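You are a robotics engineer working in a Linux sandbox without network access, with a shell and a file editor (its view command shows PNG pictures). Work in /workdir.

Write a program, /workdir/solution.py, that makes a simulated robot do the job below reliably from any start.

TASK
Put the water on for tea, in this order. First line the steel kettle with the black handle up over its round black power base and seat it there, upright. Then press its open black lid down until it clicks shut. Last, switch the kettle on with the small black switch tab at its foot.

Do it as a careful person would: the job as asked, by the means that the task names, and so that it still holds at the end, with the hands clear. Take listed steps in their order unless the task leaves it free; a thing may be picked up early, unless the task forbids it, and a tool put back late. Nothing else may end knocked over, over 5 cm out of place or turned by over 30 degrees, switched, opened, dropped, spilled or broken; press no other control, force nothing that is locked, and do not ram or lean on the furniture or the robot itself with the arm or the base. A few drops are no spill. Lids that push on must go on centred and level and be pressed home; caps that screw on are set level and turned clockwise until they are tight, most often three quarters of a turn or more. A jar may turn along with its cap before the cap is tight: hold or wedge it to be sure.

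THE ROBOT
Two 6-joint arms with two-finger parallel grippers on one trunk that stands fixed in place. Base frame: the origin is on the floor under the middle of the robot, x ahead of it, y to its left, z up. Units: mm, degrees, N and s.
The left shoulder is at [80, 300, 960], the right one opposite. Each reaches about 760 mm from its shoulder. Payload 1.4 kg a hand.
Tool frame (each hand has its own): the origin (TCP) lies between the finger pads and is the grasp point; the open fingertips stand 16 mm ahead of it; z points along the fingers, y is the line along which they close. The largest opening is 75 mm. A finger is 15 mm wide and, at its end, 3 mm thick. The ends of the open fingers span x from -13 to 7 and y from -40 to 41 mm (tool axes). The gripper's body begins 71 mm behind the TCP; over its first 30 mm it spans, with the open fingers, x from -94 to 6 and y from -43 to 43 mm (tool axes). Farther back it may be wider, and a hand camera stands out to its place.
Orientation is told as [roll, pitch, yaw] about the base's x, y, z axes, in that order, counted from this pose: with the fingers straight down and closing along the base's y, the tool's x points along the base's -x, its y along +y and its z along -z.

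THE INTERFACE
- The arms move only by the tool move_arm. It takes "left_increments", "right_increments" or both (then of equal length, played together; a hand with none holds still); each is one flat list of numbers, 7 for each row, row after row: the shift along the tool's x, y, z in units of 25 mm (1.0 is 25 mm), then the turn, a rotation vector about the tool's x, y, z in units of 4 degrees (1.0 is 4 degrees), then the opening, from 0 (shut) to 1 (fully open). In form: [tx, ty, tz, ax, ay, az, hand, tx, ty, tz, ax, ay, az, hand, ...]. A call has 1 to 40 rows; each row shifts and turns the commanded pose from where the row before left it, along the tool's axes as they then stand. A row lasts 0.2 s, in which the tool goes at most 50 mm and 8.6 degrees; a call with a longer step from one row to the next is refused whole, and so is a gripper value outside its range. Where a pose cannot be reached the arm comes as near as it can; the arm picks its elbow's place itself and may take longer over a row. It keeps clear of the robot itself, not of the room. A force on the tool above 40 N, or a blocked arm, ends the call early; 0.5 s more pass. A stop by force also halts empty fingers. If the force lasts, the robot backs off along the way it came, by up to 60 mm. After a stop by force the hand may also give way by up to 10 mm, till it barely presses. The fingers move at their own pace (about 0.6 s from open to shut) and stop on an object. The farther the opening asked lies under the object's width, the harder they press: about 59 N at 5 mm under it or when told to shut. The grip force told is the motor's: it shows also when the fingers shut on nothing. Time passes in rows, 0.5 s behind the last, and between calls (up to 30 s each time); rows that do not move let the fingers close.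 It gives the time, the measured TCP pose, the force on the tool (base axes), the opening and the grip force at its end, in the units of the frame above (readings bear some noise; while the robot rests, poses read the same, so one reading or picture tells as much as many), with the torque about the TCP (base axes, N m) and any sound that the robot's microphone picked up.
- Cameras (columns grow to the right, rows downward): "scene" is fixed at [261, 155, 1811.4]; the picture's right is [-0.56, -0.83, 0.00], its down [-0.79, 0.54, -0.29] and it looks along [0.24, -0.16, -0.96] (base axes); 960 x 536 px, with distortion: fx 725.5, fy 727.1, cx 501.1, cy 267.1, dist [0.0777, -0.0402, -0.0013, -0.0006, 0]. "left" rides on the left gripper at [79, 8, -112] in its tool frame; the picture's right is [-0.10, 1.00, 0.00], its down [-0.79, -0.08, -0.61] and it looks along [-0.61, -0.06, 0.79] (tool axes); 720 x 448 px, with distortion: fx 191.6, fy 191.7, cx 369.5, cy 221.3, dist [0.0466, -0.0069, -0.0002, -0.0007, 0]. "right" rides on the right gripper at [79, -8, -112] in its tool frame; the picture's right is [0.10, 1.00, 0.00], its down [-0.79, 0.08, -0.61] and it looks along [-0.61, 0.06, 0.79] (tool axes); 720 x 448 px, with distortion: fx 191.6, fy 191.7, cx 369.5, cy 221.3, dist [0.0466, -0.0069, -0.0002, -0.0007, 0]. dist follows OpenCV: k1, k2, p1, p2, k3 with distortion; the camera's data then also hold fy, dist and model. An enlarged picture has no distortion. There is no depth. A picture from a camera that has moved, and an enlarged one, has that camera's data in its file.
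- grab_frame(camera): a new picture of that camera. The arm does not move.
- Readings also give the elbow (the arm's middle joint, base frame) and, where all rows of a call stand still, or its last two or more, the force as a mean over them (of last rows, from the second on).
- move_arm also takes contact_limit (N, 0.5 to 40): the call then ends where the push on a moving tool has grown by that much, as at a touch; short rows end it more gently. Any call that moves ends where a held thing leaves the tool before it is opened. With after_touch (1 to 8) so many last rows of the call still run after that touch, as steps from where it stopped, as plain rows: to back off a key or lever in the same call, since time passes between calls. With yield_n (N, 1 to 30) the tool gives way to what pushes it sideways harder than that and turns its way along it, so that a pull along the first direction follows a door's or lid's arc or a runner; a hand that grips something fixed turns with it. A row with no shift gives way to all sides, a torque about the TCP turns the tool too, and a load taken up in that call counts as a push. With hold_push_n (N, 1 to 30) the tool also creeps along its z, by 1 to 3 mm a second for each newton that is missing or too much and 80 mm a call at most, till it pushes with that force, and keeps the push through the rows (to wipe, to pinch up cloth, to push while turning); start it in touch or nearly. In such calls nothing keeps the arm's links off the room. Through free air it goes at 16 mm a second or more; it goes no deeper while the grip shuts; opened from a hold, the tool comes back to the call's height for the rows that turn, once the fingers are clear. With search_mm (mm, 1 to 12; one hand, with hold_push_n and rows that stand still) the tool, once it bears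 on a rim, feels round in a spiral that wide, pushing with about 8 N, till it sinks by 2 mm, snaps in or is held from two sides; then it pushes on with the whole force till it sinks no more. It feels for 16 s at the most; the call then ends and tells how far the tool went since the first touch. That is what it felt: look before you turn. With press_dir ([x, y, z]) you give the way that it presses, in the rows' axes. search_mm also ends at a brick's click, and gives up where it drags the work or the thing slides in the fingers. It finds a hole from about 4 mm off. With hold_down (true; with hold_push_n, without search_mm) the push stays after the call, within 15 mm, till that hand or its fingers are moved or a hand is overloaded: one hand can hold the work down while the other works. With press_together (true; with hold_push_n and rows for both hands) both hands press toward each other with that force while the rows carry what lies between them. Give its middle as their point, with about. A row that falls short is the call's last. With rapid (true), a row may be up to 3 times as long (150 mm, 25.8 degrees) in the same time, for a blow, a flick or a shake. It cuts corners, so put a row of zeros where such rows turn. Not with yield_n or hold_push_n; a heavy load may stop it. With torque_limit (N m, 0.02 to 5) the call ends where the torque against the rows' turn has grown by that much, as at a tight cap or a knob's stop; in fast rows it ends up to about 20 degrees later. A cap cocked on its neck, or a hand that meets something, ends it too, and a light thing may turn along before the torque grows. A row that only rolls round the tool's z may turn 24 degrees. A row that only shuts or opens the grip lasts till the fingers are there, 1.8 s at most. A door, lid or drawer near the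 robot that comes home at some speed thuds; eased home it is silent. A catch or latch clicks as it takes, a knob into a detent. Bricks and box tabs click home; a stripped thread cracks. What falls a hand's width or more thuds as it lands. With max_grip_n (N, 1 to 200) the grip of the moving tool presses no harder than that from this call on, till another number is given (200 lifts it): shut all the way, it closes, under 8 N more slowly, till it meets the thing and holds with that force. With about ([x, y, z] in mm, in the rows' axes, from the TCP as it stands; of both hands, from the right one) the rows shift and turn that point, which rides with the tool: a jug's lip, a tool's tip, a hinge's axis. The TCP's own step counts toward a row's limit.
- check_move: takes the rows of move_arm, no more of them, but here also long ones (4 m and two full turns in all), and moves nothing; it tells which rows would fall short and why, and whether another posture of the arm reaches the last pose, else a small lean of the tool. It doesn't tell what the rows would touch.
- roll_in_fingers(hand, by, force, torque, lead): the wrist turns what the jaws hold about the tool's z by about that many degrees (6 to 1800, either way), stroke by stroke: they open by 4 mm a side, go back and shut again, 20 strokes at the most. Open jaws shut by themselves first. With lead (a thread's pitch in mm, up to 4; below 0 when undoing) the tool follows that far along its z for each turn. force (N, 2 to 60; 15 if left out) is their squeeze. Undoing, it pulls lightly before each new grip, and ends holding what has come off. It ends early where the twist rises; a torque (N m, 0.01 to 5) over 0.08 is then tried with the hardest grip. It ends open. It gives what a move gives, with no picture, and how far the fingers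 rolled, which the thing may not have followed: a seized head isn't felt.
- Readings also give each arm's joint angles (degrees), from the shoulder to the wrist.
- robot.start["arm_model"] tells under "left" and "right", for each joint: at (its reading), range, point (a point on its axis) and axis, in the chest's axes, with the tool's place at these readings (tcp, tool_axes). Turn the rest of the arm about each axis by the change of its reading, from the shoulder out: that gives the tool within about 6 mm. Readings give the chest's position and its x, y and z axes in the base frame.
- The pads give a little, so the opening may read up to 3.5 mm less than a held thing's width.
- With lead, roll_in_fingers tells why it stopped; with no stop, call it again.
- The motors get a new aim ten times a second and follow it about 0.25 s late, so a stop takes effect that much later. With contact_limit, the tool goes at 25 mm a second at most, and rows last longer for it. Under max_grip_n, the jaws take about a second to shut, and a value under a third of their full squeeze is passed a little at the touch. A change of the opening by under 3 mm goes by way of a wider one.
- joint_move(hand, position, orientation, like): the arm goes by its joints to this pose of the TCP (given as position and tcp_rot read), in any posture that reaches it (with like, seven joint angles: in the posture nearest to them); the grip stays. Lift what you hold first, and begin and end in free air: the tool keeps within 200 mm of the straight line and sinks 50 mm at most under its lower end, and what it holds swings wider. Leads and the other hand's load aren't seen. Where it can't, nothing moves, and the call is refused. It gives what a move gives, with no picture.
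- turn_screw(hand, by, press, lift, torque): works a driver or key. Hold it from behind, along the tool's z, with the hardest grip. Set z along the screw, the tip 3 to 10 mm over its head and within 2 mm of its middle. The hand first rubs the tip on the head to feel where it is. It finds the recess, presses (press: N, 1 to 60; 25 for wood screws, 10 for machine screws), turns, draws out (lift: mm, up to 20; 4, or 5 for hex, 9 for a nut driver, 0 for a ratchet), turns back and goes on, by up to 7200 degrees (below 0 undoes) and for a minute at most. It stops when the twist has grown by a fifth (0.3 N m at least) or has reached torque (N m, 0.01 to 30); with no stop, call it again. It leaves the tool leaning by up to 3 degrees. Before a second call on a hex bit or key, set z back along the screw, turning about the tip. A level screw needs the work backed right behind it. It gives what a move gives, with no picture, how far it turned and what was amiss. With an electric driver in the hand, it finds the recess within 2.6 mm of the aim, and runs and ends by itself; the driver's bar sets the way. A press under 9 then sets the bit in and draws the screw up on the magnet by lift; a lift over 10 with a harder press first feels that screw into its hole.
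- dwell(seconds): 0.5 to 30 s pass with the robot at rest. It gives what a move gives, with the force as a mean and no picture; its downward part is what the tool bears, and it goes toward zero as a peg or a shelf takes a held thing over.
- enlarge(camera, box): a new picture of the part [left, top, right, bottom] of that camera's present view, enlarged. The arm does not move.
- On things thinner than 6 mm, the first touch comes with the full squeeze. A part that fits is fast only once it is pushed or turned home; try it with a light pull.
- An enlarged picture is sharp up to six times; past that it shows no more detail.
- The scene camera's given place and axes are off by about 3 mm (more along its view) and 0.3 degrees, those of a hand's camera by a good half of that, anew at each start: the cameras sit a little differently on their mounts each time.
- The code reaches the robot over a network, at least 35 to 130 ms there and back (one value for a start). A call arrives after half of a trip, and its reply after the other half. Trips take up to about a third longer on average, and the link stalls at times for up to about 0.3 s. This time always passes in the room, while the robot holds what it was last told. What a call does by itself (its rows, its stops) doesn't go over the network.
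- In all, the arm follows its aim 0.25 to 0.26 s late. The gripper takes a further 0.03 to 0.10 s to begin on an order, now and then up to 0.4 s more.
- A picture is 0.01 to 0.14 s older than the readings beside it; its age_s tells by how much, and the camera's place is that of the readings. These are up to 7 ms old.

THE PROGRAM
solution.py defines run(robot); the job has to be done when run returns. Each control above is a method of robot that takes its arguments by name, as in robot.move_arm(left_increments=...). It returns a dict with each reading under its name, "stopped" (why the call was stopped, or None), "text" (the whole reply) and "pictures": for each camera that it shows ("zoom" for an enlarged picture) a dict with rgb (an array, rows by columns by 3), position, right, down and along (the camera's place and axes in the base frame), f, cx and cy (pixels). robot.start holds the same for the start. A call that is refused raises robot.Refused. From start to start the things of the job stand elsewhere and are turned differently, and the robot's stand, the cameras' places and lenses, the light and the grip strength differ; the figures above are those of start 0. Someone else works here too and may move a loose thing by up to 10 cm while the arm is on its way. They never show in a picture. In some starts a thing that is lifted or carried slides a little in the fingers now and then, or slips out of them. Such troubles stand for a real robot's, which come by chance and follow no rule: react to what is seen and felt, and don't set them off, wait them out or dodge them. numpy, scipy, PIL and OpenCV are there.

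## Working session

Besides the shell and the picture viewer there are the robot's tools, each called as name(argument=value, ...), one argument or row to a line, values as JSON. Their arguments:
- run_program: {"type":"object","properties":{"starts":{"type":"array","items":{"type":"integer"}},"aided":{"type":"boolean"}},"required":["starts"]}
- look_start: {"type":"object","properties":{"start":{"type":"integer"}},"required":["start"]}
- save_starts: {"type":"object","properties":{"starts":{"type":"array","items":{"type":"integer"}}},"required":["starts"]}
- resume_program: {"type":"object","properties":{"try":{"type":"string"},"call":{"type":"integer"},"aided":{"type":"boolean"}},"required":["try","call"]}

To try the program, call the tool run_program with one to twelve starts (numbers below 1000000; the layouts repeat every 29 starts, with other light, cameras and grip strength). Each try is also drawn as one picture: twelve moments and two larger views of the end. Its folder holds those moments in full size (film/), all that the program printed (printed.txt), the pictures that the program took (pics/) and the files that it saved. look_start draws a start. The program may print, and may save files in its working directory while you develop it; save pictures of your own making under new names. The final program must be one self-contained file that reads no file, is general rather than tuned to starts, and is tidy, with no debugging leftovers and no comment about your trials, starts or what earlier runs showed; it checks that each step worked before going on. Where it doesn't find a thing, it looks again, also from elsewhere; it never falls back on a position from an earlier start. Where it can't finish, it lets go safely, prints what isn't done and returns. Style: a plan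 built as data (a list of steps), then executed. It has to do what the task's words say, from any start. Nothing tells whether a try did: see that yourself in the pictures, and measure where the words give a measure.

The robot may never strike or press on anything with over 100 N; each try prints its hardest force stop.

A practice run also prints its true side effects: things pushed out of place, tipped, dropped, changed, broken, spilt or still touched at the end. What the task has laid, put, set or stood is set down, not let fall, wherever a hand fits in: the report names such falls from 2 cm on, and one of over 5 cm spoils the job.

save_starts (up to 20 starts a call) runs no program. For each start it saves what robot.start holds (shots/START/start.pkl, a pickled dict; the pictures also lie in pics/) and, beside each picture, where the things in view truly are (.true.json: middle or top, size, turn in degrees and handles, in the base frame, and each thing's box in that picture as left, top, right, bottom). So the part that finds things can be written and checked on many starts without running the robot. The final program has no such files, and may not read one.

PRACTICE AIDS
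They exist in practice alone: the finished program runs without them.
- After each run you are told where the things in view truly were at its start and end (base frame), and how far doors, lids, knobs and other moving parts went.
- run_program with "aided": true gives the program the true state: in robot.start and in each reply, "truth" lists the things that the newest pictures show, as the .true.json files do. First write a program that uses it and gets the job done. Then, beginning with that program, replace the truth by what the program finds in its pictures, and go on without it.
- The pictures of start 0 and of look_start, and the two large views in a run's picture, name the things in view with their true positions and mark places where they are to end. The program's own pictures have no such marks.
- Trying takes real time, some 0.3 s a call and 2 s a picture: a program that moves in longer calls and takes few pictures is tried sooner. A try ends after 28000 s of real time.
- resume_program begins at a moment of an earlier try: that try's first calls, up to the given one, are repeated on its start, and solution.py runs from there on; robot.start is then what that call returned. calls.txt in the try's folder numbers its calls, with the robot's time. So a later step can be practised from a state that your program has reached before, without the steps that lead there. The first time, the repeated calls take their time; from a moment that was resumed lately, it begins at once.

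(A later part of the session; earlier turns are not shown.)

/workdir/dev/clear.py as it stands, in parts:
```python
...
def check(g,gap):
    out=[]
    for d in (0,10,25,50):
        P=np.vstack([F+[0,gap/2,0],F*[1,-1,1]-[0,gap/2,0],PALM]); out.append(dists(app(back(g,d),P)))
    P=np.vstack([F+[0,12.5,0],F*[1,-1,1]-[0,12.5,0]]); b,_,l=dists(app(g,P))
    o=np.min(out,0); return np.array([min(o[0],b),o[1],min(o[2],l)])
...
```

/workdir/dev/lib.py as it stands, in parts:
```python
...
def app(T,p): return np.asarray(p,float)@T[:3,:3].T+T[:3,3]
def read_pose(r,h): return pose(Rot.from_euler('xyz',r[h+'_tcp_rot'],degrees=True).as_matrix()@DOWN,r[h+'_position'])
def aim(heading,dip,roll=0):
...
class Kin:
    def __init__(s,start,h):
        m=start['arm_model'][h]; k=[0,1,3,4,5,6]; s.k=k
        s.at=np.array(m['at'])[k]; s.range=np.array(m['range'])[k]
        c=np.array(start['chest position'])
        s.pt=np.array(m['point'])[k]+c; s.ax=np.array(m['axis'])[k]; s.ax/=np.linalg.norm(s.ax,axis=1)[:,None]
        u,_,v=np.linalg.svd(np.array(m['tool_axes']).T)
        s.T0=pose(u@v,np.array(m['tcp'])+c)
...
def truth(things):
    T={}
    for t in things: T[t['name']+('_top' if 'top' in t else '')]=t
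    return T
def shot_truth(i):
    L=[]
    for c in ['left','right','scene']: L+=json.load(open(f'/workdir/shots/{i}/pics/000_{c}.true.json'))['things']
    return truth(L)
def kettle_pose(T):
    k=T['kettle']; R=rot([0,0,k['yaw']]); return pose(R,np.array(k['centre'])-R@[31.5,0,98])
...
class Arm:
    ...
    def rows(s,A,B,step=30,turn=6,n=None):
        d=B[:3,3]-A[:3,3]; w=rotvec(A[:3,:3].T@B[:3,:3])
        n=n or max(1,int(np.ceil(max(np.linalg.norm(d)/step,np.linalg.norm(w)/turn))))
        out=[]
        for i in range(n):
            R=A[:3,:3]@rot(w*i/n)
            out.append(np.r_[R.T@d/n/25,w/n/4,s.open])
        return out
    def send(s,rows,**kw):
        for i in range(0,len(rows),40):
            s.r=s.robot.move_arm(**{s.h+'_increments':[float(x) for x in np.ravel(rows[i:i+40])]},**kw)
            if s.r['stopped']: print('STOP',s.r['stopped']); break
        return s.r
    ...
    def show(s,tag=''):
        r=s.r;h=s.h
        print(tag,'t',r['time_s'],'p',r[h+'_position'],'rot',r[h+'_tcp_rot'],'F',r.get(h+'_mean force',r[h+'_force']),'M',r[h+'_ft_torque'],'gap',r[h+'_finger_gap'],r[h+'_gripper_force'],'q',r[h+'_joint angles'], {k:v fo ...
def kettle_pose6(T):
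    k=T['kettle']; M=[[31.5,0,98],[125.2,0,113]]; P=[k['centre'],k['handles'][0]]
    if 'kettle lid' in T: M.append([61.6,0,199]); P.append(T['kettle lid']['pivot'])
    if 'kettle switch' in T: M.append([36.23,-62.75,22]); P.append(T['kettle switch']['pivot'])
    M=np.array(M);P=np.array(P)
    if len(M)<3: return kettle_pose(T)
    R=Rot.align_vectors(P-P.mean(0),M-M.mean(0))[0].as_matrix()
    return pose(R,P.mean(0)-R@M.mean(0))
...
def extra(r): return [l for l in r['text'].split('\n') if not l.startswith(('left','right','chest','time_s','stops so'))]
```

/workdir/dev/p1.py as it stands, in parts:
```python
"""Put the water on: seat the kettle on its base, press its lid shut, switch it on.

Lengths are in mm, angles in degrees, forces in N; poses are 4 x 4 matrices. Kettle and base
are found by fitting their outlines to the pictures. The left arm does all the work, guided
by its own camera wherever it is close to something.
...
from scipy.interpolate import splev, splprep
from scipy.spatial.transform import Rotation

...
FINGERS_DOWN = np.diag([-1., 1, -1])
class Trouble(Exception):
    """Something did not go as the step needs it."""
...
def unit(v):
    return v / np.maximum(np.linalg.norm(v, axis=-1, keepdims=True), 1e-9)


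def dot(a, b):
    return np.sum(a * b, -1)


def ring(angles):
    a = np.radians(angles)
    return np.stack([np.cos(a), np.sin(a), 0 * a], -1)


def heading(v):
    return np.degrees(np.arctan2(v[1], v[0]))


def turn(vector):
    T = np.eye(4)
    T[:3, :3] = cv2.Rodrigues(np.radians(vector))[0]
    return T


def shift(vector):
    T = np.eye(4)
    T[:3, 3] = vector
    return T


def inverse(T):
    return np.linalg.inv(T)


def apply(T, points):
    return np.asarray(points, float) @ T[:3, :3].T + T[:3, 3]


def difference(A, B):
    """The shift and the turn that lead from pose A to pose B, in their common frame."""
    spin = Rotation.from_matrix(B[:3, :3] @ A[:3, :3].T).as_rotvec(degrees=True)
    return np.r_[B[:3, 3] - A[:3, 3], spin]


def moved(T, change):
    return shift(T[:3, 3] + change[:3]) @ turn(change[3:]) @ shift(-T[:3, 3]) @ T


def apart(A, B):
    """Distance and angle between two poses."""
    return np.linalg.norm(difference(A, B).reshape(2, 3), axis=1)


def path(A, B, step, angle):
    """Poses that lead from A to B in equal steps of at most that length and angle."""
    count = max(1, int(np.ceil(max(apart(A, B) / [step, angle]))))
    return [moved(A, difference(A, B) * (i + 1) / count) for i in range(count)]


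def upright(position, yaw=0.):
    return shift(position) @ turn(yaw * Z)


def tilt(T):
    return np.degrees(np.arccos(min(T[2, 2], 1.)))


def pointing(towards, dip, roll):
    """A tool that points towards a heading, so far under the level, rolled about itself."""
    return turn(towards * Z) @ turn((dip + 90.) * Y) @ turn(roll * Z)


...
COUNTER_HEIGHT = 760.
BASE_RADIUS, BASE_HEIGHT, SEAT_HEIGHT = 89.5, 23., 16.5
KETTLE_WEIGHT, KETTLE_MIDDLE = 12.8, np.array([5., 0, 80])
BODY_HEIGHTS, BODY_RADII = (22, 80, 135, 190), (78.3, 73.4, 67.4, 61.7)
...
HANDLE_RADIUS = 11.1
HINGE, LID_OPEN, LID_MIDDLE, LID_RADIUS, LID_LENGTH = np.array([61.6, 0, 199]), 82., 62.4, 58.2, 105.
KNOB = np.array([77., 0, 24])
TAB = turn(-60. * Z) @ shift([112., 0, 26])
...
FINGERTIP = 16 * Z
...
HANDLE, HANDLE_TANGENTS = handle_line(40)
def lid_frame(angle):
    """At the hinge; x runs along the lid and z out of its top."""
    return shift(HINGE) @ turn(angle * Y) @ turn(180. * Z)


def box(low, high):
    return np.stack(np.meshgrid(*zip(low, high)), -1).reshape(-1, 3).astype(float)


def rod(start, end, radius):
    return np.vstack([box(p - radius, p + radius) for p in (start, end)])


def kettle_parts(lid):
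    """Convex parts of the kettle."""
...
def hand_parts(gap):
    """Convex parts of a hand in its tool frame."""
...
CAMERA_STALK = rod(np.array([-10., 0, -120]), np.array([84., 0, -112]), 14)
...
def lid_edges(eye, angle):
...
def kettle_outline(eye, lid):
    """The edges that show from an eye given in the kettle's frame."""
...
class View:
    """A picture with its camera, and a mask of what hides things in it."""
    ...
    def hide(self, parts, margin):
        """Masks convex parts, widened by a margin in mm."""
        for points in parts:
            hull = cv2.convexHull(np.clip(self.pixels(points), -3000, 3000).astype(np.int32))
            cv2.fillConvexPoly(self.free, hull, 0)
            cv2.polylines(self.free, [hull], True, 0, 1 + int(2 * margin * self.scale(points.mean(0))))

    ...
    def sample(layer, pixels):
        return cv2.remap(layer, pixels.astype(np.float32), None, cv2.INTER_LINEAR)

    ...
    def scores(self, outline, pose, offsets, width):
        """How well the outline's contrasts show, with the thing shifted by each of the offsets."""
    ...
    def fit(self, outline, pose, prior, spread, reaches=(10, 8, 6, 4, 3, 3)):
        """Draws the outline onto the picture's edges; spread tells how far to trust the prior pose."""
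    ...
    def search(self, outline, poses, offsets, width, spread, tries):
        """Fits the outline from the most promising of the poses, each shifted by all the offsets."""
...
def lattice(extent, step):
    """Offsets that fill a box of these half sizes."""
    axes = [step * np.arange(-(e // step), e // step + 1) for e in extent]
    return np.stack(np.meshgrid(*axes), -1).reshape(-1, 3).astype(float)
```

```bash
cd /workdir; cat > dev/p2.py <<'E'


# ---------------------------------------------------------------------------- the arms

class Linkage:
    """The kinematics of one arm."""

    def __init__(self, start, hand):
        model, chest = start['arm_model'][hand], shift(start['chest position'])
        chest[:3, :3] = np.transpose(start['chest axes'])
        self.used = np.ptp(model['range'], axis=1) > 0
        self.rest, limits, points, axes = (np.array(model[k])[self.used] for k in ('at', 'range', 'point', 'axis'))
        self.low, self.high = limits.T
        self.points, self.axes = apply(chest, points), unit(axes @ chest[:3, :3].T)
        self.tool = chest @ shift(model['tcp'])
        self.tool[:3, :3] = Rotation.from_matrix(chest[:3, :3] @ np.transpose(model['tool_axes'])).as_matrix()

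    def chain(self, joints):
        """The tool's pose, and a point and the direction of each joint's axis."""
        T, points, axes = np.eye(4), [], []
        for point, axis, angle in zip(self.points, self.axes, joints - self.rest):
            points.append(apply(T, point))
            axes.append(T[:3, :3] @ axis)
            T = T @ shift(point) @ turn(axis * angle) @ shift(-point)
        return T @ self.tool, np.array(points), np.array(axes)

    def solve(self, pose, joints):
        """The joint angles that come nearest to a pose from the given ones, and what they miss it by."""
        lever = 200.
        for _ in range(60):
            tool, points, axes = self.chain(joints)
            miss = difference(tool, pose) * np.repeat([1, np.radians(lever)], 3)
            if np.linalg.norm(miss) < .05:
                break
            slopes = np.vstack([np.cross(axes, tool[:3, 3] - points).T, lever * axes.T])
            step = np.degrees(np.linalg.solve(slopes.T @ slopes + 100 * np.eye(6), slopes.T @ miss))
            joints = np.clip(joints + step * min(1, 20 / abs(step).max()), self.low, self.high)
        return joints, np.linalg.norm(miss)

    def links(self, joints):
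        """Convex parts around the arm from its shoulder to its wrist."""
        points = self.chain(joints)[1]
        return [rod(points[i], points[i + 1], radius) for i, radius in ((1, 50), (2, 42), (3, 36), (4, 36))]


class Arm:
    """Drives an arm so that the sag and the friction of its soft joints are made up for."""

    STIFFNESS = np.radians([80e3, 80e3, 80e3, 10e3, 10e3, 10e3])
    FRICTION = np.array([.15, .45, .35, .25, .3, .25])
    UNLOADED = (np.zeros(3), np.zeros(3))

    def __init__(self, robot, hand):
        self.robot, self.hand, self.linkage = robot, hand, Linkage(robot.start, hand)
        self.clicks, self.opening, self.load, self.bias = 0, 1., self.UNLOADED, np.zeros(6)
        self.read(robot.start)
        self.command = self.pose

    def read(self, reply):
        self.gap = reply[self.hand + '_finger_gap']
        self.pose = shift(reply[self.hand + '_position'])
        self.pose[:3, :3] = Rotation.from_euler('xyz', reply[self.hand + '_tcp_rot'], True).as_matrix() @ FINGERS_DOWN
        angles = np.array(reply[self.hand + '_joint angles'])[self.linkage.used]
        self.joints = self.linkage.solve(self.pose, angles)[0]
        self.clicks += any(line.startswith('heard') and 'click' in line for line in reply['text'].splitlines())
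        return reply

    def parts(self, joints=None, tool=None):
        """Convex parts of arm and hand, as they stand or at other joint angles."""
        joints = self.joints if joints is None else joints
        tool = self.linkage.chain(joints)[0] if tool is None else tool
        return self.linkage.links(joints) + [apply(tool, part) for part in hand_parts(self.gap) + [CAMERA_STALK]]

    def sag(self, joints, load):
        """How far the command must lead each joint to bear a load: a force, and its point in the tool."""
        tool, points, axes = self.linkage.chain(joints)
        return -np.cross(axes, apply(tool, load[1]) - points) @ load[0] / self.STIFFNESS

    def leeway(self, pose, load=UNLOADED):
        """The least room that any joint has left at this pose; below zero where it is out of reach."""
        joints, miss = min((self.linkage.solve(pose, seed) for seed in (self.joints, self.linkage.rest)),
                           key=lambda solution: round(solution[1]))
        both = np.array([joints, joints + self.sag(joints, load)])
        return min((both - self.linkage.low).min(), (self.linkage.high - both).min()) if miss < 1 else -miss

    def finish(self, reply):
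        self.read(reply)
        if reply['stopped']:
            self.command = self.pose
            raise Trouble('the arm was stopped: ' + reply['stopped'])

    def send_rows(self, rows):
        for first in range(0, len(rows), 40):
            increments = [float(x) for row in rows[first:first + 40] for x in (*row, self.opening)]
            self.finish(self.robot.move_arm(**{self.hand + '_increments': increments}))

    def send_line(self, command, speed):
        poses = [self.command] + path(self.command, command, min(speed * .2, 45), min(speed * .05, 8))
        self.command = command
        self.send_rows([difference(np.eye(4), inverse(a) @ b) / np.repeat([25, 4], 3) for a, b in zip(poses, poses[1:])])

    def send_joints(self, command, joints):
        like = np.zeros(len(self.linkage.used))
        like[self.linkage.used] = joints
        angles = Rotation.from_matrix(command[:3, :3] @ FINGERS_DOWN).as_euler('xyz', True)
        try:
            reply = self.robot.joint_move(hand=self.hand, position=command[:3, 3].tolist(),
                                          orientation=angles.tolist(), like=like.tolist())
        except self.robot.Refused as refusal:
            raise Trouble(f'the arm cannot go there: {refusal}')
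        self.command = command
        self.finish(reply)

    def drive(self, goal, speed=None, touching=False):
        """Goes to joint angles: in a straight line if a speed (mm/s) is given, else by the joints."""
        before, sag = self.joints, self.sag(goal, self.load)
        friction = self.FRICTION + .07 * abs(sag)
        aim = goal + sag + self.bias + friction * np.clip((goal - before) / .3, -1, 1)
        aim = np.clip(aim, self.linkage.low + .5, self.linkage.high - .5)
        command = self.linkage.chain(aim)[0]
        if speed:
            self.send_line(command, speed)
        else:
            self.send_joints(command, aim)
        if not touching:
            sliding = np.clip((self.joints - before) / .3, -1, 1)
            lag = aim - self.joints - self.sag(self.joints, self.load) - friction * sliding
            slack = friction * (1 - abs(sliding))
            self.bias = np.clip(self.bias + .7 * (np.clip(self.bias, lag - slack, lag + slack) - self.bias), -6, 6)

    def go(self, pose, speed=None, touching=False):
        self.drive(self.linkage.solve(pose, self.joints)[0], speed, touching)

    def go_exactly(self, pose, speed):
        for _ in range(3):
            self.go(pose, speed)
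            if (apart(self.pose, pose) < [1.5, .7]).all():
                break

    def set_opening(self, opening):
        self.opening = opening
        self.send_rows([np.zeros(6)] * 5)


# ---------------------------------------------------------------------------- the job

def grasp(skew, roll):
    """Fingers above and below the handle's top bar, so that the kettle cannot swing in them.

    They come in skew to the bar, which keeps them off the open lid, and rolled about it, which
    leaves the wrist the room that it needs to bear the weight.
    """
    return shift([97., 0, 180]) @ turn(-roll * X) @ pointing(180. - skew, 0, -90.)


def fingertip(place, direction):
    return shift(place) @ direction @ shift(-FINGERTIP)


GRASPS = [grasp(45, 15), grasp(42, 22), grasp(40, 30), grasp(35, 36), grasp(54, 10)]
LID_FINGERS = [pointing(towards, dip, -90.) for dip in (30, 24, 17) for towards in (165, 150)]
TAB_FINGERS = [pointing(185, dip, 0.) for dip in (55, 48, 42)]
GRASP_OPENING, STAND_OFF, CARRY_HEIGHT = .75, 95., 42.
HANDLE_FROM_ARM = 226.
WORK_AREA = lattice([220, 330, 0], 110) + [600, 50, 0]
FAST, SLOW, GENTLE = 150., 60., 25.


class Job:
    """What is known of kettle and base, and the moves of which the plan is made."""

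    def __init__(self, robot):
        self.robot, self.arm, self.idle_arm = robot, Arm(robot, 'left'), Arm(robot, 'right')
        self.counter, self.lid = COUNTER_HEIGHT, LID_OPEN
        self.kettle = self.base = None  # in the room, as the scene camera has them
        self.near = None  # the kettle as the hand's camera and the arm's readings have it
        self.grasp = self.grip = self.picked_from = None  # grip: the hand in the held kettle's frame
        self.close_by = False
        self.lid_latched = False

    # -- looking

    def outline(self, eye):
        return kettle_outline(eye, self.lid)

    def hand_view(self):
        view = View(self.arm.read(self.robot.grab_frame(camera=self.arm.hand))['pictures'][self.arm.hand])
        view.hide([apply(self.arm.pose, part) for part in hand_parts(self.arm.gap)], 1.5)
        return view

    def scene_view(self, around=None):
        """The scene camera's picture, whole or enlarged about some points, with the arms masked."""
        if around is None:
            view = View(self.arm.read(self.robot.grab_frame(camera='scene'))['pictures']['scene'])
        else:
            whole = View(self.robot.start['pictures']['scene'])
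            pixels = np.clip(whole.pixels(around), 0, whole.free.shape[::-1])
            frame = [int(x) for x in (*pixels.min(0), *pixels.max(0))]
            view = View(self.arm.read(self.robot.enlarge(camera='scene', box=frame))['pictures']['zoom'])
        held = self.grip is not None
        view.hide(self.arm.parts(tool=self.kettle @ self.grip if held else None), 4 if held else 12)
        view.hide(self.idle_arm.parts(), 12)
        return view

    def spot_kettle(self, view, slack):
        spread = [30, 30, 8 * slack, 3 * slack, 3 * slack, 15]
        if self.kettle is not None:
            found = view.fit(self.outline, self.kettle, self.kettle, spread)
            if found.count > 45 and found.share > .75:
                return found.pose
        poses = [upright(place + self.counter * Z, yaw) for place in WORK_AREA for yaw in range(0, 360, 12)]
        found = view.search(self.outline, poses, lattice([50, 50, 0], 10), 6 * slack, spread, 8)
        return found.pose if found.count > 45 and found.share > .65 else None

    def spot_base(self, view, places):
        poses = [upright([x, y, self.counter]) for x, y, _ in places]
        found = view.search(base_outline, poses, lattice([56, 56, 0], 7), 6, [30, 30, .1, .01, .01, .01], 5)
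        inside = view.pixels(apply(found.pose, ring(np.arange(0, 360, 20)) * 50 + SEAT_HEIGHT * Z))[None]
        light = view.sample(view.layers[..., 1], inside)[view.sample(view.free, inside) > 0]
        dark = len(light) > 3 and np.median(light) < .6 * np.median(view.layers[..., 1])
        return found.pose if found.count > 24 and found.share > .45 and dark else None

    def look_out(self, yaw):
        """Holds the hand high and near the shoulder, where it hides nothing and sees the counter."""
        place = self.arm.linkage.points[1] + 330 * ring(yaw) + 230 * Z
        self.swing(shift(place) @ pointing(yaw, 30, 0.), 100)

    def survey(self):
        """Finds kettle and base with the scene camera; failing that, from elsewhere and with the hand's."""
        kettle = base = None
        for yaw, camera in ((None, 'scene'), (-50, 'scene'), (10, 'scene'), (-25, 'hand'), (-50, 'hand')):
            if yaw is not None:
                self.look_out(yaw)
            view = self.scene_view() if camera == 'scene' else self.hand_view()
            if kettle is None:
                kettle = self.spot_kettle(view, 1 if camera == 'scene' else 2)
                if kettle is not None and self.kettle is None:
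                    self.counter = kettle[2, 3]
            if kettle is not None:
                self.kettle = kettle
                view.hide([apply(kettle, part) for part in kettle_parts(self.lid)], 4)
                base = self.spot_base(view, WORK_AREA)
                if base is None and self.base is not None and self.gap_to_base() < BASE_RADIUS:
                    base = self.base
            if base is not None:
                self.base = base
                return
        raise Trouble('the kettle was not found' if kettle is None else 'the base was not found')

    def look_close(self, doubt=10):
        """Finds the kettle with the hand's camera, within about that many mm of where it is expected."""
        view = self.hand_view()
        about_eye = [shift(view.eye) @ turn(5 * axis) @ shift(-view.eye) for axis in (X, Y, Z, -X, -Y, -Z)]
        for turns, extent in (([], doubt), (about_eye, max(doubt, 35))):
            poses = [self.near] + [T @ self.near for T in turns]
            found = view.search(self.outline, poses, lattice([extent] * 3, 5), 4, [20, 20, 20, 4, 4, 4], 4)
            if found.count > 40 and found.share > .62:
                self.near = found.pose
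                view.hide([apply(self.near, part) for part in kettle_parts(self.lid)], 2)
                return view
        raise Trouble('the hand does not see the kettle where it was')

    def look_under(self, view):
        """Places the base relative to the kettle, from a hand's view in which the kettle was just found."""
        to_hand = self.near @ inverse(self.kettle)
        expected = to_hand @ upright([*self.base[:2, 3], self.counter])
        found = view.search(base_outline, [expected], lattice([20, 20, 0], 4), 4, [20, 20, 3, 1, 1, .01], 1)
        if found.count < 16 or found.share < .55:
            return False
        self.base = inverse(to_hand) @ found.pose
        return True

    def look_over(self):
        """Finds the held kettle with the scene camera, and the base too where enough of it shows."""
        view = self.scene_view(np.vstack([apply(self.kettle, box([-100, -120, 0], [140, 100, 300])),
                                          self.base[:3, 3] + box([-130, -130, 0], [130, 130, 0])]))
        found = view.search(self.outline, [self.kettle], lattice([12, 12, 0], 4), 4, [15, 15, 8, 3, 3, 4], 1)
        if found.count > 35 and found.share > .6:
            self.kettle = found.pose
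        if self.gap_to_base() > 110:
            view.hide([apply(self.kettle, part) for part in kettle_parts(self.lid)], 4)
            base = self.spot_base(view, self.base[:3, 3] + lattice([110, 110, 0], 110))
            self.base = self.base if base is None else base

    def gap_to_base(self):
        return np.linalg.norm(self.kettle[:2, 3] - self.base[:2, 3])

    # -- moving the empty hand

    def clearance(self, joints):
        """How far arm and hand stay from the kettle and the counter at these joint angles."""
        points = np.vstack([(part[:, None] + part).reshape(-1, 3) / 2 for part in self.arm.parts(joints)[1:]])
        if self.kettle is None:
            return points[:, 2].min() - self.counter - HINGE[2] - LID_LENGTH
        local = apply(inverse(self.kettle), points)
        beside, above = np.hypot(local[:, 0], local[:, 1]) - BODY_RADII[0], local[:, 2] - HINGE[2] - KNOB[2]
        return min(np.hypot(np.maximum(beside, 0), np.maximum(above, 0)).min(),
                   cdist(local, np.vstack([HANDLE, TAB[:3, 3]])).min() - 15,
                   cdist(local, [apply(lid_frame(self.lid), LID_MIDDLE * X)]).min() - LID_RADIUS,
                   2 * (points[:, 2].min() - self.counter))

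    def swing_over(self, pose, room):
        """Goes over to a pose with the shoulder raised till there is that much room; gives the joints there."""
        start, goal = self.arm.joints, self.arm.linkage.solve(pose, self.arm.joints)[0]
        for lift in range(0, 70, 8):
            rise = np.array([0, -lift, 0, 0, 0, 0])
            if all(self.clearance(start + rise + t * (goal - start)) > room for t in np.linspace(.1, .9, 12)):
                break
        if lift:
            self.arm.drive(start + rise)
        self.arm.drive(goal + rise)
        return goal

    def swing(self, pose, room):
        self.arm.drive(self.swing_over(pose, room))

    def choose(self, options, leeway):
        """The first option that leaves the joints ample room, or else the roomiest."""
        rooms = [min(leeway(option), 12) for option in options]
        if max(rooms) < 0:
            raise Trouble('the kettle is out of reach')
        return options[int(np.argmax(rooms))]

    def close_in(self, target, tolerance, speed):
        """Brings the hand to a pose in the kettle's frame, by sight."""
        self.close_by = True
        for _ in range(5):
            self.arm.go_exactly(self.near @ target, speed)
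            self.look_close()
            if (apart(self.arm.pose, self.near @ target) < [tolerance, tolerance]).all():
                return
        if (apart(self.arm.pose, self.near @ target) > [2 * tolerance, 2 * tolerance]).any():
            raise Trouble('the hand does not get to its place')

    def press(self, target, forces):
        """Pushes the fingertips down at a pose in the kettle's frame, harder and harder till it clicks."""
        clicks = self.arm.clicks
        for force in forces:
            self.arm.load = (force * Z, FINGERTIP)
            self.arm.go(self.near @ target, GENTLE if force == 0 else SLOW, touching=True)
            if self.arm.clicks > clicks:
                break
        self.arm.load = Arm.UNLOADED
        self.arm.go(self.near @ shift(35 * Z) @ target, SLOW)

    def back_off(self):
        if self.close_by:
            self.arm.go(self.arm.pose @ shift(-STAND_OFF * Z), FAST)
        self.close_by = False

    # -- seating the kettle

    def over_base(self, height):
        """The kettle at a height over its base, turned so that handle and tab are easy to reach."""
        yaw = heading(self.base[:3, 3] - self.arm.linkage.points[0]) + HANDLE_FROM_ARM
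        return self.base @ upright(height * Z, yaw - heading(self.base[:3, 0]))

    def grasp_leeway(self, option):
        load = (-KETTLE_WEIGHT * Z, apply(inverse(option), KETTLE_MIDDLE))
        start, end = self.kettle @ option, self.over_base(SEAT_HEIGHT) @ option
        return min(*(self.arm.leeway(pose @ shift(-STAND_OFF * Z)) + 4 for pose in (start, end)),
                   *(self.arm.leeway(pose, load) for pose in [start] + path(start, end, 130, 40)))

    def approach_handle(self):
        self.survey()
        for _ in range(4):
            planned_for = self.kettle
            self.grasp = self.choose(GRASPS, self.grasp_leeway)
            joints = self.swing_over(self.kettle @ self.grasp @ shift(-STAND_OFF * Z), 100)
            self.survey()
            if (apart(planned_for, self.kettle) < [12, 6]).all():
                self.arm.drive(joints)
                return
        raise Trouble('the kettle does not stay in its place')

    def take_handle(self):
        self.arm.set_opening(GRASP_OPENING)
        self.near = self.kettle
        self.look_close(35)
        for distance, tolerance, speed in ((55, 5, FAST), (20, 3.5, SLOW), (0, 2.2, GENTLE)):
            self.close_in(self.grasp @ shift(-distance * Z), tolerance, speed)
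        self.arm.set_opening(0.)
        if not 1.6 * HANDLE_RADIUS < self.arm.gap < 3 * HANDLE_RADIUS:
            raise Trouble('the fingers have not got the handle')
        self.look_close()
        self.grip, self.picked_from = inverse(self.near) @ self.arm.pose, self.kettle

    def bear(self, share):
        self.arm.load = (-share * KETTLE_WEIGHT * Z, apply(inverse(self.grip), KETTLE_MIDDLE))

    def shift_kettle(self, goal, touching=False):
        """One short move of the held kettle, with its pose kept up by the arm's readings."""
        before, hand = self.arm.pose, self.kettle @ self.grip
        self.arm.go(moved(before, difference(hand, goal @ self.grip)), touching=touching)
        self.kettle = moved(hand, difference(before, self.arm.pose)) @ inverse(self.grip)
        if self.arm.gap < HANDLE_RADIUS:
            raise Trouble('the kettle has slipped out of the fingers')

    def watch(self):
        """Looks at the held kettle with both cameras; tells whether the hand sees the base under it."""
        self.near = self.arm.pose @ inverse(self.grip)
        view = self.look_close()
        grip = inverse(self.near) @ self.arm.pose
        self.kettle, self.grip = self.kettle @ self.grip @ inverse(grip), grip
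        self.look_over()
        if (apart(self.grip, self.grasp) > [16, 14]).any():
            raise Trouble('the kettle has slid in the fingers')
        return self.gap_to_base() < 50 and self.look_under(view)

    def lift_kettle(self):
        for share in (.4, .8):
            self.bear(share)
            self.shift_kettle(self.picked_from, touching=True)
        self.bear(1.)
        self.shift_kettle(shift(14 * Z) @ self.picked_from, touching=True)

    def carry_kettle(self):
        for _ in range(40):
            sees_base = self.watch()
            goal = self.over_base(CARRY_HEIGHT)
            if sees_base and self.gap_to_base() < 4 and tilt(inverse(goal) @ self.kettle) < 2.5:
                return
            if not sees_base and self.gap_to_base() < 10:
                raise Trouble('the base is not under the kettle')
            step = path(self.kettle, goal, 36, 12)[0]
            lowest = self.kettle[2, 3] - BODY_RADII[0] * np.sin(np.radians(tilt(self.kettle)))
            if lowest < self.counter + BASE_HEIGHT + 7:
                step = self.kettle
            if self.gap_to_base() > 36 or step is self.kettle:
                step = upright([*step[:2, 3], self.counter + CARRY_HEIGHT], heading(step[:3, 0]))
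            self.shift_kettle(step)
        raise Trouble('the kettle does not get over its base')

    def lower_kettle(self):
        for height in (16, 9):
            for _ in range(4):
                self.shift_kettle(self.over_base(SEAT_HEIGHT + height))
                if not self.watch():
                    raise Trouble('the base is not under the kettle')
                if self.gap_to_base() < 2.5:
                    break
        self.set_down(self.over_base(SEAT_HEIGHT))

    def set_down(self, place):
        """Lowers the kettle onto a place, hands its weight over, and opens the fingers."""
        for pose in path(self.kettle, shift(-3 * Z) @ place, 8, 4):
            self.shift_kettle(pose, touching=pose[2, 3] < place[2, 3] + 5)
        bias = self.arm.bias
        for share in (.7, .35, 0.):
            self.bear(share)
            self.arm.bias = share * bias
            self.shift_kettle(shift(-2 * Z) @ place, touching=True)
        self.arm.go(self.arm.pose, touching=True)
        self.near, self.grip = self.arm.pose @ inverse(self.grip), None
        self.arm.set_opening(GRASP_OPENING)

    def leave_handle(self):
        self.look_close()
        for distance, speed in ((35, SLOW), (STAND_OFF, FAST)):
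            self.arm.go(self.near @ self.grasp @ shift(-distance * Z), speed)
        self.close_by = False

    def is_seated(self):
        view = self.look_close(20)
        self.look_over()
        if not self.look_under(view):
            return False
        seat = inverse(self.base) @ self.kettle
        return np.hypot(*seat[:2, 3]) < 6 and abs(seat[2, 3] - SEAT_HEIGHT) < 5 and tilt(seat) < 3

    # -- lid and switch

    def shut_lid(self):
        knob = apply(lid_frame(0.), KNOB)
        arc = [apply(lid_frame(LID_OPEN), KNOB) + 40 * X] + [apply(lid_frame(a), KNOB) - 6 * X + 6 * Z for a in (55, 35, 18)]
        fingers = self.choose(LID_FINGERS, lambda option: min(
            self.arm.leeway(self.near @ fingertip(place, option)) for place in (arc[0], knob - 20 * X)))
        self.arm.set_opening(0.)
        self.swing(self.near @ fingertip(arc[0] + 40 * X + 15 * Z, fingers), 25)
        self.look_at_lid()
        self.close_in(fingertip(arc[0], fingers), 4, SLOW)
        clicks = self.arm.clicks
        for place in arc[1:]:
            self.arm.go(self.near @ fingertip(place, fingers), SLOW)
        self.lid_latched |= self.arm.clicks > clicks
        self.press(fingertip(knob - 8 * X - 4 * Z, fingers), (0, 3) if self.lid_latched else (0, 3, 6, 9, 12))
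        self.arm.go(self.near @ fingertip(arc[0] + 20 * Z, fingers), FAST)
        self.close_by = False

    def look_at_lid(self):
        """Finds the kettle and tells by its outline whether the lid is up or down."""
        view = self.hand_view()
        fits = {lid: view.search(lambda eye: kettle_outline(eye, lid), [self.near], lattice([30] * 3, 5), 4,
                                 [20, 20, 20, 4, 4, 4], 1) for lid in (0., LID_OPEN)}
        best = max(fits.values(), key=lambda fit: fit.count * fit.share)
        if best.count < 40 or best.share < .55:
            raise Trouble('the hand does not see the kettle where it was')
        self.near = best.pose
        open_score = view.scores(lambda eye: lid_edges(eye, LID_OPEN), self.near, lattice([4] * 3, 2), 4).max()
        self.lid = LID_OPEN if open_score > .2 else 0.

    def lid_is_shut(self):
        self.look_at_lid()
        return self.lid == 0

    def press_tab(self):
        fingers = self.choose(TAB_FINGERS, lambda option: self.arm.leeway(self.near @ TAB @ fingertip(-12 * Z, option)))
        self.swing(self.near @ TAB @ fingertip([55, 0, 95], fingers), 30)
        self.look_close(35)
        self.close_in(TAB @ fingertip([10, 0, 35], fingers), 5, FAST)
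        self.close_in(TAB @ fingertip([3, 0, 12], fingers), 3, SLOW)
        self.press(TAB @ fingertip([3, 0, -11], fingers), (0, 2, 4, 7))

    def lamp_is_lit(self):
        """The tab has a blue lamp that shines while the kettle heats."""
        view = self.look_close()
        patch = view.pixels(apply(self.near @ TAB, lattice([12, 12, 0], 1) - [5, 0, 6]))
        red, _, blue = view.sample(view.rgb, patch[None])[0].T
        return np.sum((blue > 110) & (blue > 1.35 * red)) > 10

    def clear_away(self):
        self.back_off()
        self.arm.drive(self.arm.joints + [0, -15, 0, 0, 0, 0])

    # -- after trouble

    def let_go(self):
        """Sets down what the hand still holds, and takes the hand away from the kettle."""
        if self.grip is not None and self.arm.gap > HANDLE_RADIUS:
            if self.gap_to_base() < 10:
                self.set_down(self.over_base(SEAT_HEIGHT))
            else:
                place = self.kettle if self.gap_to_base() > 2 * BASE_RADIUS else self.picked_from
                place = upright([*place[:2, 3], self.counter], heading(place[:3, 0]))
                for pose in path(self.kettle, shift((self.kettle[2, 3] - self.counter) * Z) @ place, 36, 12):
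                    self.shift_kettle(pose)
                self.set_down(place)
        self.grip, self.arm.load, self.arm.bias = None, Arm.UNLOADED, np.zeros(6)
        self.arm.go(self.arm.pose, touching=True)
        if self.arm.gap > HANDLE_RADIUS:
            self.arm.set_opening(GRASP_OPENING)
        self.back_off()


# ---------------------------------------------------------------------------- the plan

Step = namedtuple('Step', 'aim moves check attempts')

PLAN = [
    Step('seat the kettle on its base',
         [Job.approach_handle, Job.take_handle, Job.lift_kettle, Job.carry_kettle, Job.lower_kettle, Job.leave_handle],
         Job.is_seated, 6),
    Step('press the lid shut', [Job.shut_lid], Job.lid_is_shut, 3),
    Step('switch the kettle on', [Job.press_tab], Job.lamp_is_lit, 3),
]


def carry_out(job, step):
    for _ in range(step.attempts):
        try:
            for move in step.moves:
                move(job)
            if step.check(job):
                return True
            raise Trouble('the check shows that it has not worked')
        except Trouble as trouble:
            print(f'While trying to {step.aim}: {trouble}.')
        try:
            job.let_go()
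        except Trouble as trouble:
            print(f'While letting go: {trouble}.')
    return False


def run(robot):
    job = Job(robot)
    for number, step in enumerate(PLAN):
        if not carry_out(job, step):
            print('Not done: ' + '; '.join(left.aim for left in PLAN[number:]) + '.')
            return
    job.clear_away()
    print('The kettle is on its base, shut and switched on.')
E
sed -i 's/^from scipy.spatial.transform import Rotation/from scipy.spatial.distance import cdist\nfrom scipy.spatial.transform import Rotation/' dev/p1.py
cat dev/p1.py dev/p2.py > dev/prog.py
cat > dev/debug.py <<'E'


# ======== development hooks
import pickle, sys, time
sys.path.insert(0,'/workdir/dev')
import lib as _lib
np.set_printoptions(precision=1,suppress=True,linewidth=200)
_LOG=open('log.txt','w'); _S=dict(r=None,T={},views=[],calls=0)
def _log(*a): print(f"[{_S['r']['time_s']:.0f}s]" if _S['r'] else '',*a,file=_LOG,flush=True)
_read=Arm.read
def _r(self,reply):
    _S['r']=reply
    if 'truth' in reply: _S['T'].update(_lib.truth(reply['truth']))
    e=_lib.extra(reply)
    if e and reply is not self.robot.start and any('heard' in l or 'stop' in l for l in e): _log('  reply',e)
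    return _read(self,reply)
Arm.read=_r
_search=View.search
def _s(self,outline,*a):
    f=_search(self,outline,*a); _S.setdefault('fits',[]).append(f"{'B' if outline is base_outline else 'K'}{f.count}/{f.share:.2f}"); return f
View.search=_s
_init=View.__init__
def _i(self,p):
    _init(self,p)
View.__init__=_i
def _state(j):
    s=' '.join(_S.pop('fits',[])); T=_S['T']
    if 'kettle' in T and j.kettle is not None:
        K=_lib.kettle_pose6(T); b=np.array(T['kettle base']['centre'])
        s+=f" | true h {K[2,3]-760:.0f} tilt {tilt(K):.1f} off {K[:2,3]-b[:2]} lid {T['kettle lid']['now']:.0f}"
        if j.base is not None: s+=f" | est h {j.kettle[2,3]-j.base[2,3]:.0f} tilt {tilt(j.kettle):.1f}/{tilt(j.base):.1f} off {j.kettle[:2,3]-j.base[:2,3]}"
    elif j.kettle is not None and j.base is not None:
        s+=f" | est h {j.kettle[2,3]-j.base[2,3]:.0f} tilt {tilt(j.kettle):.1f}/{tilt(j.base):.1f} off {j.kettle[:2,3]-j.base[:2,3]}"
    if j.near is not None:
        H=inverse(j.near)@j.arm.pose; s+=f" | hand {H[:3,3]}"
        if j.grip is not None: s+=f" slid {difference(j.grasp,j.grip)[3:]} gap {j.arm.gap} bias {j.arm.bias}"
    return s
def _wrap(name):
    f=getattr(Job,name)
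    def w(j,*a,**k):
        try: r=f(j,*a,**k)
        except Trouble as t: _log(name,'TROUBLE',t,_state(j)); raise
        _log(name,r if isinstance(r,(bool,np.bool_)) else '',_state(j), *(('grasp',[i for i,g in enumerate(GRASPS) if g is j.grasp],'q',j.arm.joints.round()) if name=='approach_handle' else ())); return r
    setattr(Job,name,w); return w
_W={n:_wrap(n) for n in ('survey','approach_handle','close_in','take_handle','lift_kettle','watch','set_down','leave_handle','is_seated','look_at_lid','shut_lid','lid_is_shut','press','press_tab','lamp_is_lit','let_go')}
PLAN=[Step(s.aim,[_W.get(m.__name__,m) for m in s.moves],_W.get(s.check.__name__,s.check),s.attempts) for s in PLAN]
E
cat > dev/mk.sh <<'E'
cd /workdir; if [ "$1" = clean ]; then cp dev/prog.py solution.py; else cat dev/prog.py dev/debug.py > solution.py; fi; python3 -c "import ast;ast.parse(open('solution.py').read())"
E
sh dev/mk.sh
cat > dev/t5.py <<'E'
import sys,time; sys.path.insert(0,'/workdir/dev')
import lib,pickle
from prog import *
np.set_printoptions(precision=0,suppress=True,linewidth=160)
class R: Refused=RuntimeError
for i in range(20):
    r=R(); r.start=pickle.load(open(f'/workdir/shots/{i}/start.pkl','rb')); T=lib.shot_truth(i); j=Job(r); j.kettle=lib.kettle_pose(T); b=np.array(T['kettle base']['centre']); b[2]=760; j.base=upright(b)
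    t=time.time(); rooms=np.array([j.grasp_leeway(g) for g in GRASPS]); g=GRASPS[np.argmax(np.minimum(rooms,12))]
    log=[]
    def drive(goal,*a,**k):
        w=min(92-(np.vstack(j.arm.parts(j.arm.joints+t*(goal-j.arm.joints)))[:,:2]-b[:2]).dot([.707,.707]).max() for t in np.linspace(0,1,15))
        c=min(j.clearance(j.arm.joints+t*(goal-j.arm.joints)) for t in np.linspace(0,1,15))
        log.append(f'{w:.0f}/{c:.0f}'); j.arm.joints=goal; j.arm.pose=j.arm.linkage.chain(goal)[0]
    j.arm.drive=drive
    j.swing(j.kettle@g@shift(-95*Z),100); log.append('|')
    j.kettle=j.near=j.over_base(16.5); j.arm.joints=j.arm.linkage.solve(j.kettle@g@shift(-95*Z),j.arm.joints)[0]; j.arm.gap=0
    a0=apply(lid_frame(82.),KNOB)+40*X; knob=apply(lid_frame(0.),KNOB)
    lr=np.array([min(j.arm.leeway(j.near@fingertip(p,o)) for p in (a0,knob-20*X)) for o in LID_FINGERS]); f=LID_FINGERS[np.argmax(np.minimum(lr,12))]
    j.swing(j.near@fingertip(a0+40*X+15*Z,f),25); j.arm.go(j.near@fingertip(knob-8*X,f)); j.lid=0.; j.arm.go(j.near@fingertip(a0+20*Z,f)); log.append('|')
    tr=np.array([j.arm.leeway(j.near@TAB@fingertip(-12*Z,o)) for o in TAB_FINGERS]); f=TAB_FINGERS[np.argmax(np.minimum(tr,12))]
    j.swing(j.near@TAB@fingertip([55,0,95],f),30); j.arm.go(j.near@TAB@fingertip([3,0,-11],f))
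    print(i,rooms,lr,tr,*log,round(time.time()-t,1))
E
python3 dev/t5.py
```

```text
0 [ 12.  12.   5. -31.   7.] [-14.  12.   0.  14.   7.  18.] [67. 58. 52.] 56/185 112/147 317/47 | 187/28 217/44 42/-53 42/-31 | 177/79 99/46 91/47 74/-12 1.4
1 [ 13.  -5. -34. -79.  15.] [ 0. 14.  4. 16. 10. 19.] [65. 69. 71.] 81/225 139/158 346/47 | 176/53 179/42 206/43 33/-54 33/-29 | 83/30 83/47 69/-12 1.6
2 [11. 20. 30. 35.  8.] [-1. 14.  4. 16. 10. 19.] [67. 71. 73.] 79/215 113/119 334/47 | 188/30 207/43 34/-54 34/-29 | 85/30 85/47 70/-12 1.3
3 [ 8. 20. 33. 40.  1.] [-1. 14.  4. 16. 10. 19.] [67. 71. 73.] 194/92 250/123 417/47 | 218/30 232/43 55/-54 55/-29 | 115/30 115/47 91/-12 1.2
4 [ 7. 18. 30. 37.  1.] [-2. 14.  3. 16.  9. 19.] [69. 73. 75.] 88/191 144/140 349/47 | 192/30 210/43 36/-54 36/-29 | 171/80 95/55 88/47 72/-12 1.3
5 [20. 29. 27. 23. 13.] [-2. 14.  3. 16.  9. 19.] [69. 73. 74.] 152/152 207/155 403/48 | 203/53 205/41 224/43 47/-54 47/-29 | 184/80 112/55 104/47 83/-12 1.4
6 [ 17.   8.  -9. -51.  15.] [ 0. 14.  4. 16. 10. 19.] [62. 67. 70.] 82/199 138/148 344/47 | 176/53 179/42 205/43 33/-54 33/-29 | 83/30 83/47 69/-12 1.4
7 [24. 31. 37. 39. 14.] [ 0. 14.  4. 16. 10. 19.] [63. 68. 70.] 22/219 56/130 85/48 | 157/53 159/42 192/43 25/-54 25/-29 | 69/30 69/47 60/-12 1.3
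8 [ 22.  15.   9. -13.  16.] [ 0. 14.  4. 16. 10. 19.] [66. 70. 72.] 111/217 145/116 397/47 | 188/53 191/41 214/43 39/-54 39/-29 | 92/30 92/47 75/-12 1.5
9 [ 17.  12.   6. -30.   9.] [-7. 13.  2. 15.  8. 19.] [77. 71. 63.] 142/144 199/135 403/47 | 202/25 228/43 50/-53 50/-29 | 188/80 118/52 109/47 86/-12 1.4
10 [12. 19. 29. 31. 11.] [ 0. 14.  4. 16. 10. 19.] [60. 65. 68.] 130/192 164/116 308/48 | 198/30 215/43 40/-54 40/-29 | 94/30 94/47 76/-12 1.4
11 [ 13.  -6. -35. -80.   8.] [-12.  12.   1.  15.   7.  18.] [70. 61. 55.] 30/216 86/155 296/47 | 175/25 204/43 32/-53 32/-29 | 166/80 89/51 82/47 69/-12 1.7
12 [10. 24. 32. 28.  0.] [-1. 14.  4. 16. 10. 19.] [68. 72. 74.] 159/101 214/114 410/47 | 210/30 225/43 48/-54 48/-29 | 106/30 106/47 84/-12 1.3
13 [ 19.  15.   8. -17.  14.] [-5. 13.  3. 16.  9. 19.] [74. 76. 68.] 75/217 110/109 360/47 | 182/25 210/43 36/-53 36/-29 | 171/80 96/53 88/47 73/-12 1.5
14 [ 14.   4. -25. -69.  12.] [-6. 13.  2. 15.  9. 19.] [75. 74. 66.] 61/214 95/106 349/47 | 179/25 207/43 34/-53 34/-29 | 168/80 93/53 85/47 71/-12 1.9
15 [ -57.    2.    9.   16. -156.] [-7. 13.  2. 15.  8. 19.] [77. 72. 64.] 138/134 173/124 117/47 | 227/39 227/43 50/-53 50/-29 | 187/80 117/53 108/47 86/-12 1.6
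16 [16. 27. 39. 42.  9.] [ 0. 14.  4. 16. 10. 19.] [67. 71. 73.] 130/209 164/103 398/48 | 194/53 197/41 218/43 42/-54 42/-29 | 97/30 97/47 78/-12 1.5
17 [ 18.  15.   8. -18.  12.] [-5. 13.  3. 15.  9. 19.] [75. 75. 67.] 126/215 160/109 408/47 | 196/25 222/43 45/-53 45/-29 | 182/80 110/53 102/47 82/-12 1.5
18 [  5.  11.  17.  25. -90.] [-2. 14.  3. 16.  9. 19.] [69. 73. 75.] 78/210 96/99 88/45 | 197/35 208/43 35/-54 35/-29 | 169/80 93/55 86/47 71/-12 1.9
19 [15. 22. 31. 32. 11.] [-8. 13.  2. 15.  8. 18.] [78. 69. 62.] 65/207 99/102 145/48 | 182/25 210/43 36/-53 36/-29 | 171/80 96/52 88/47 73/-12 1.8
```

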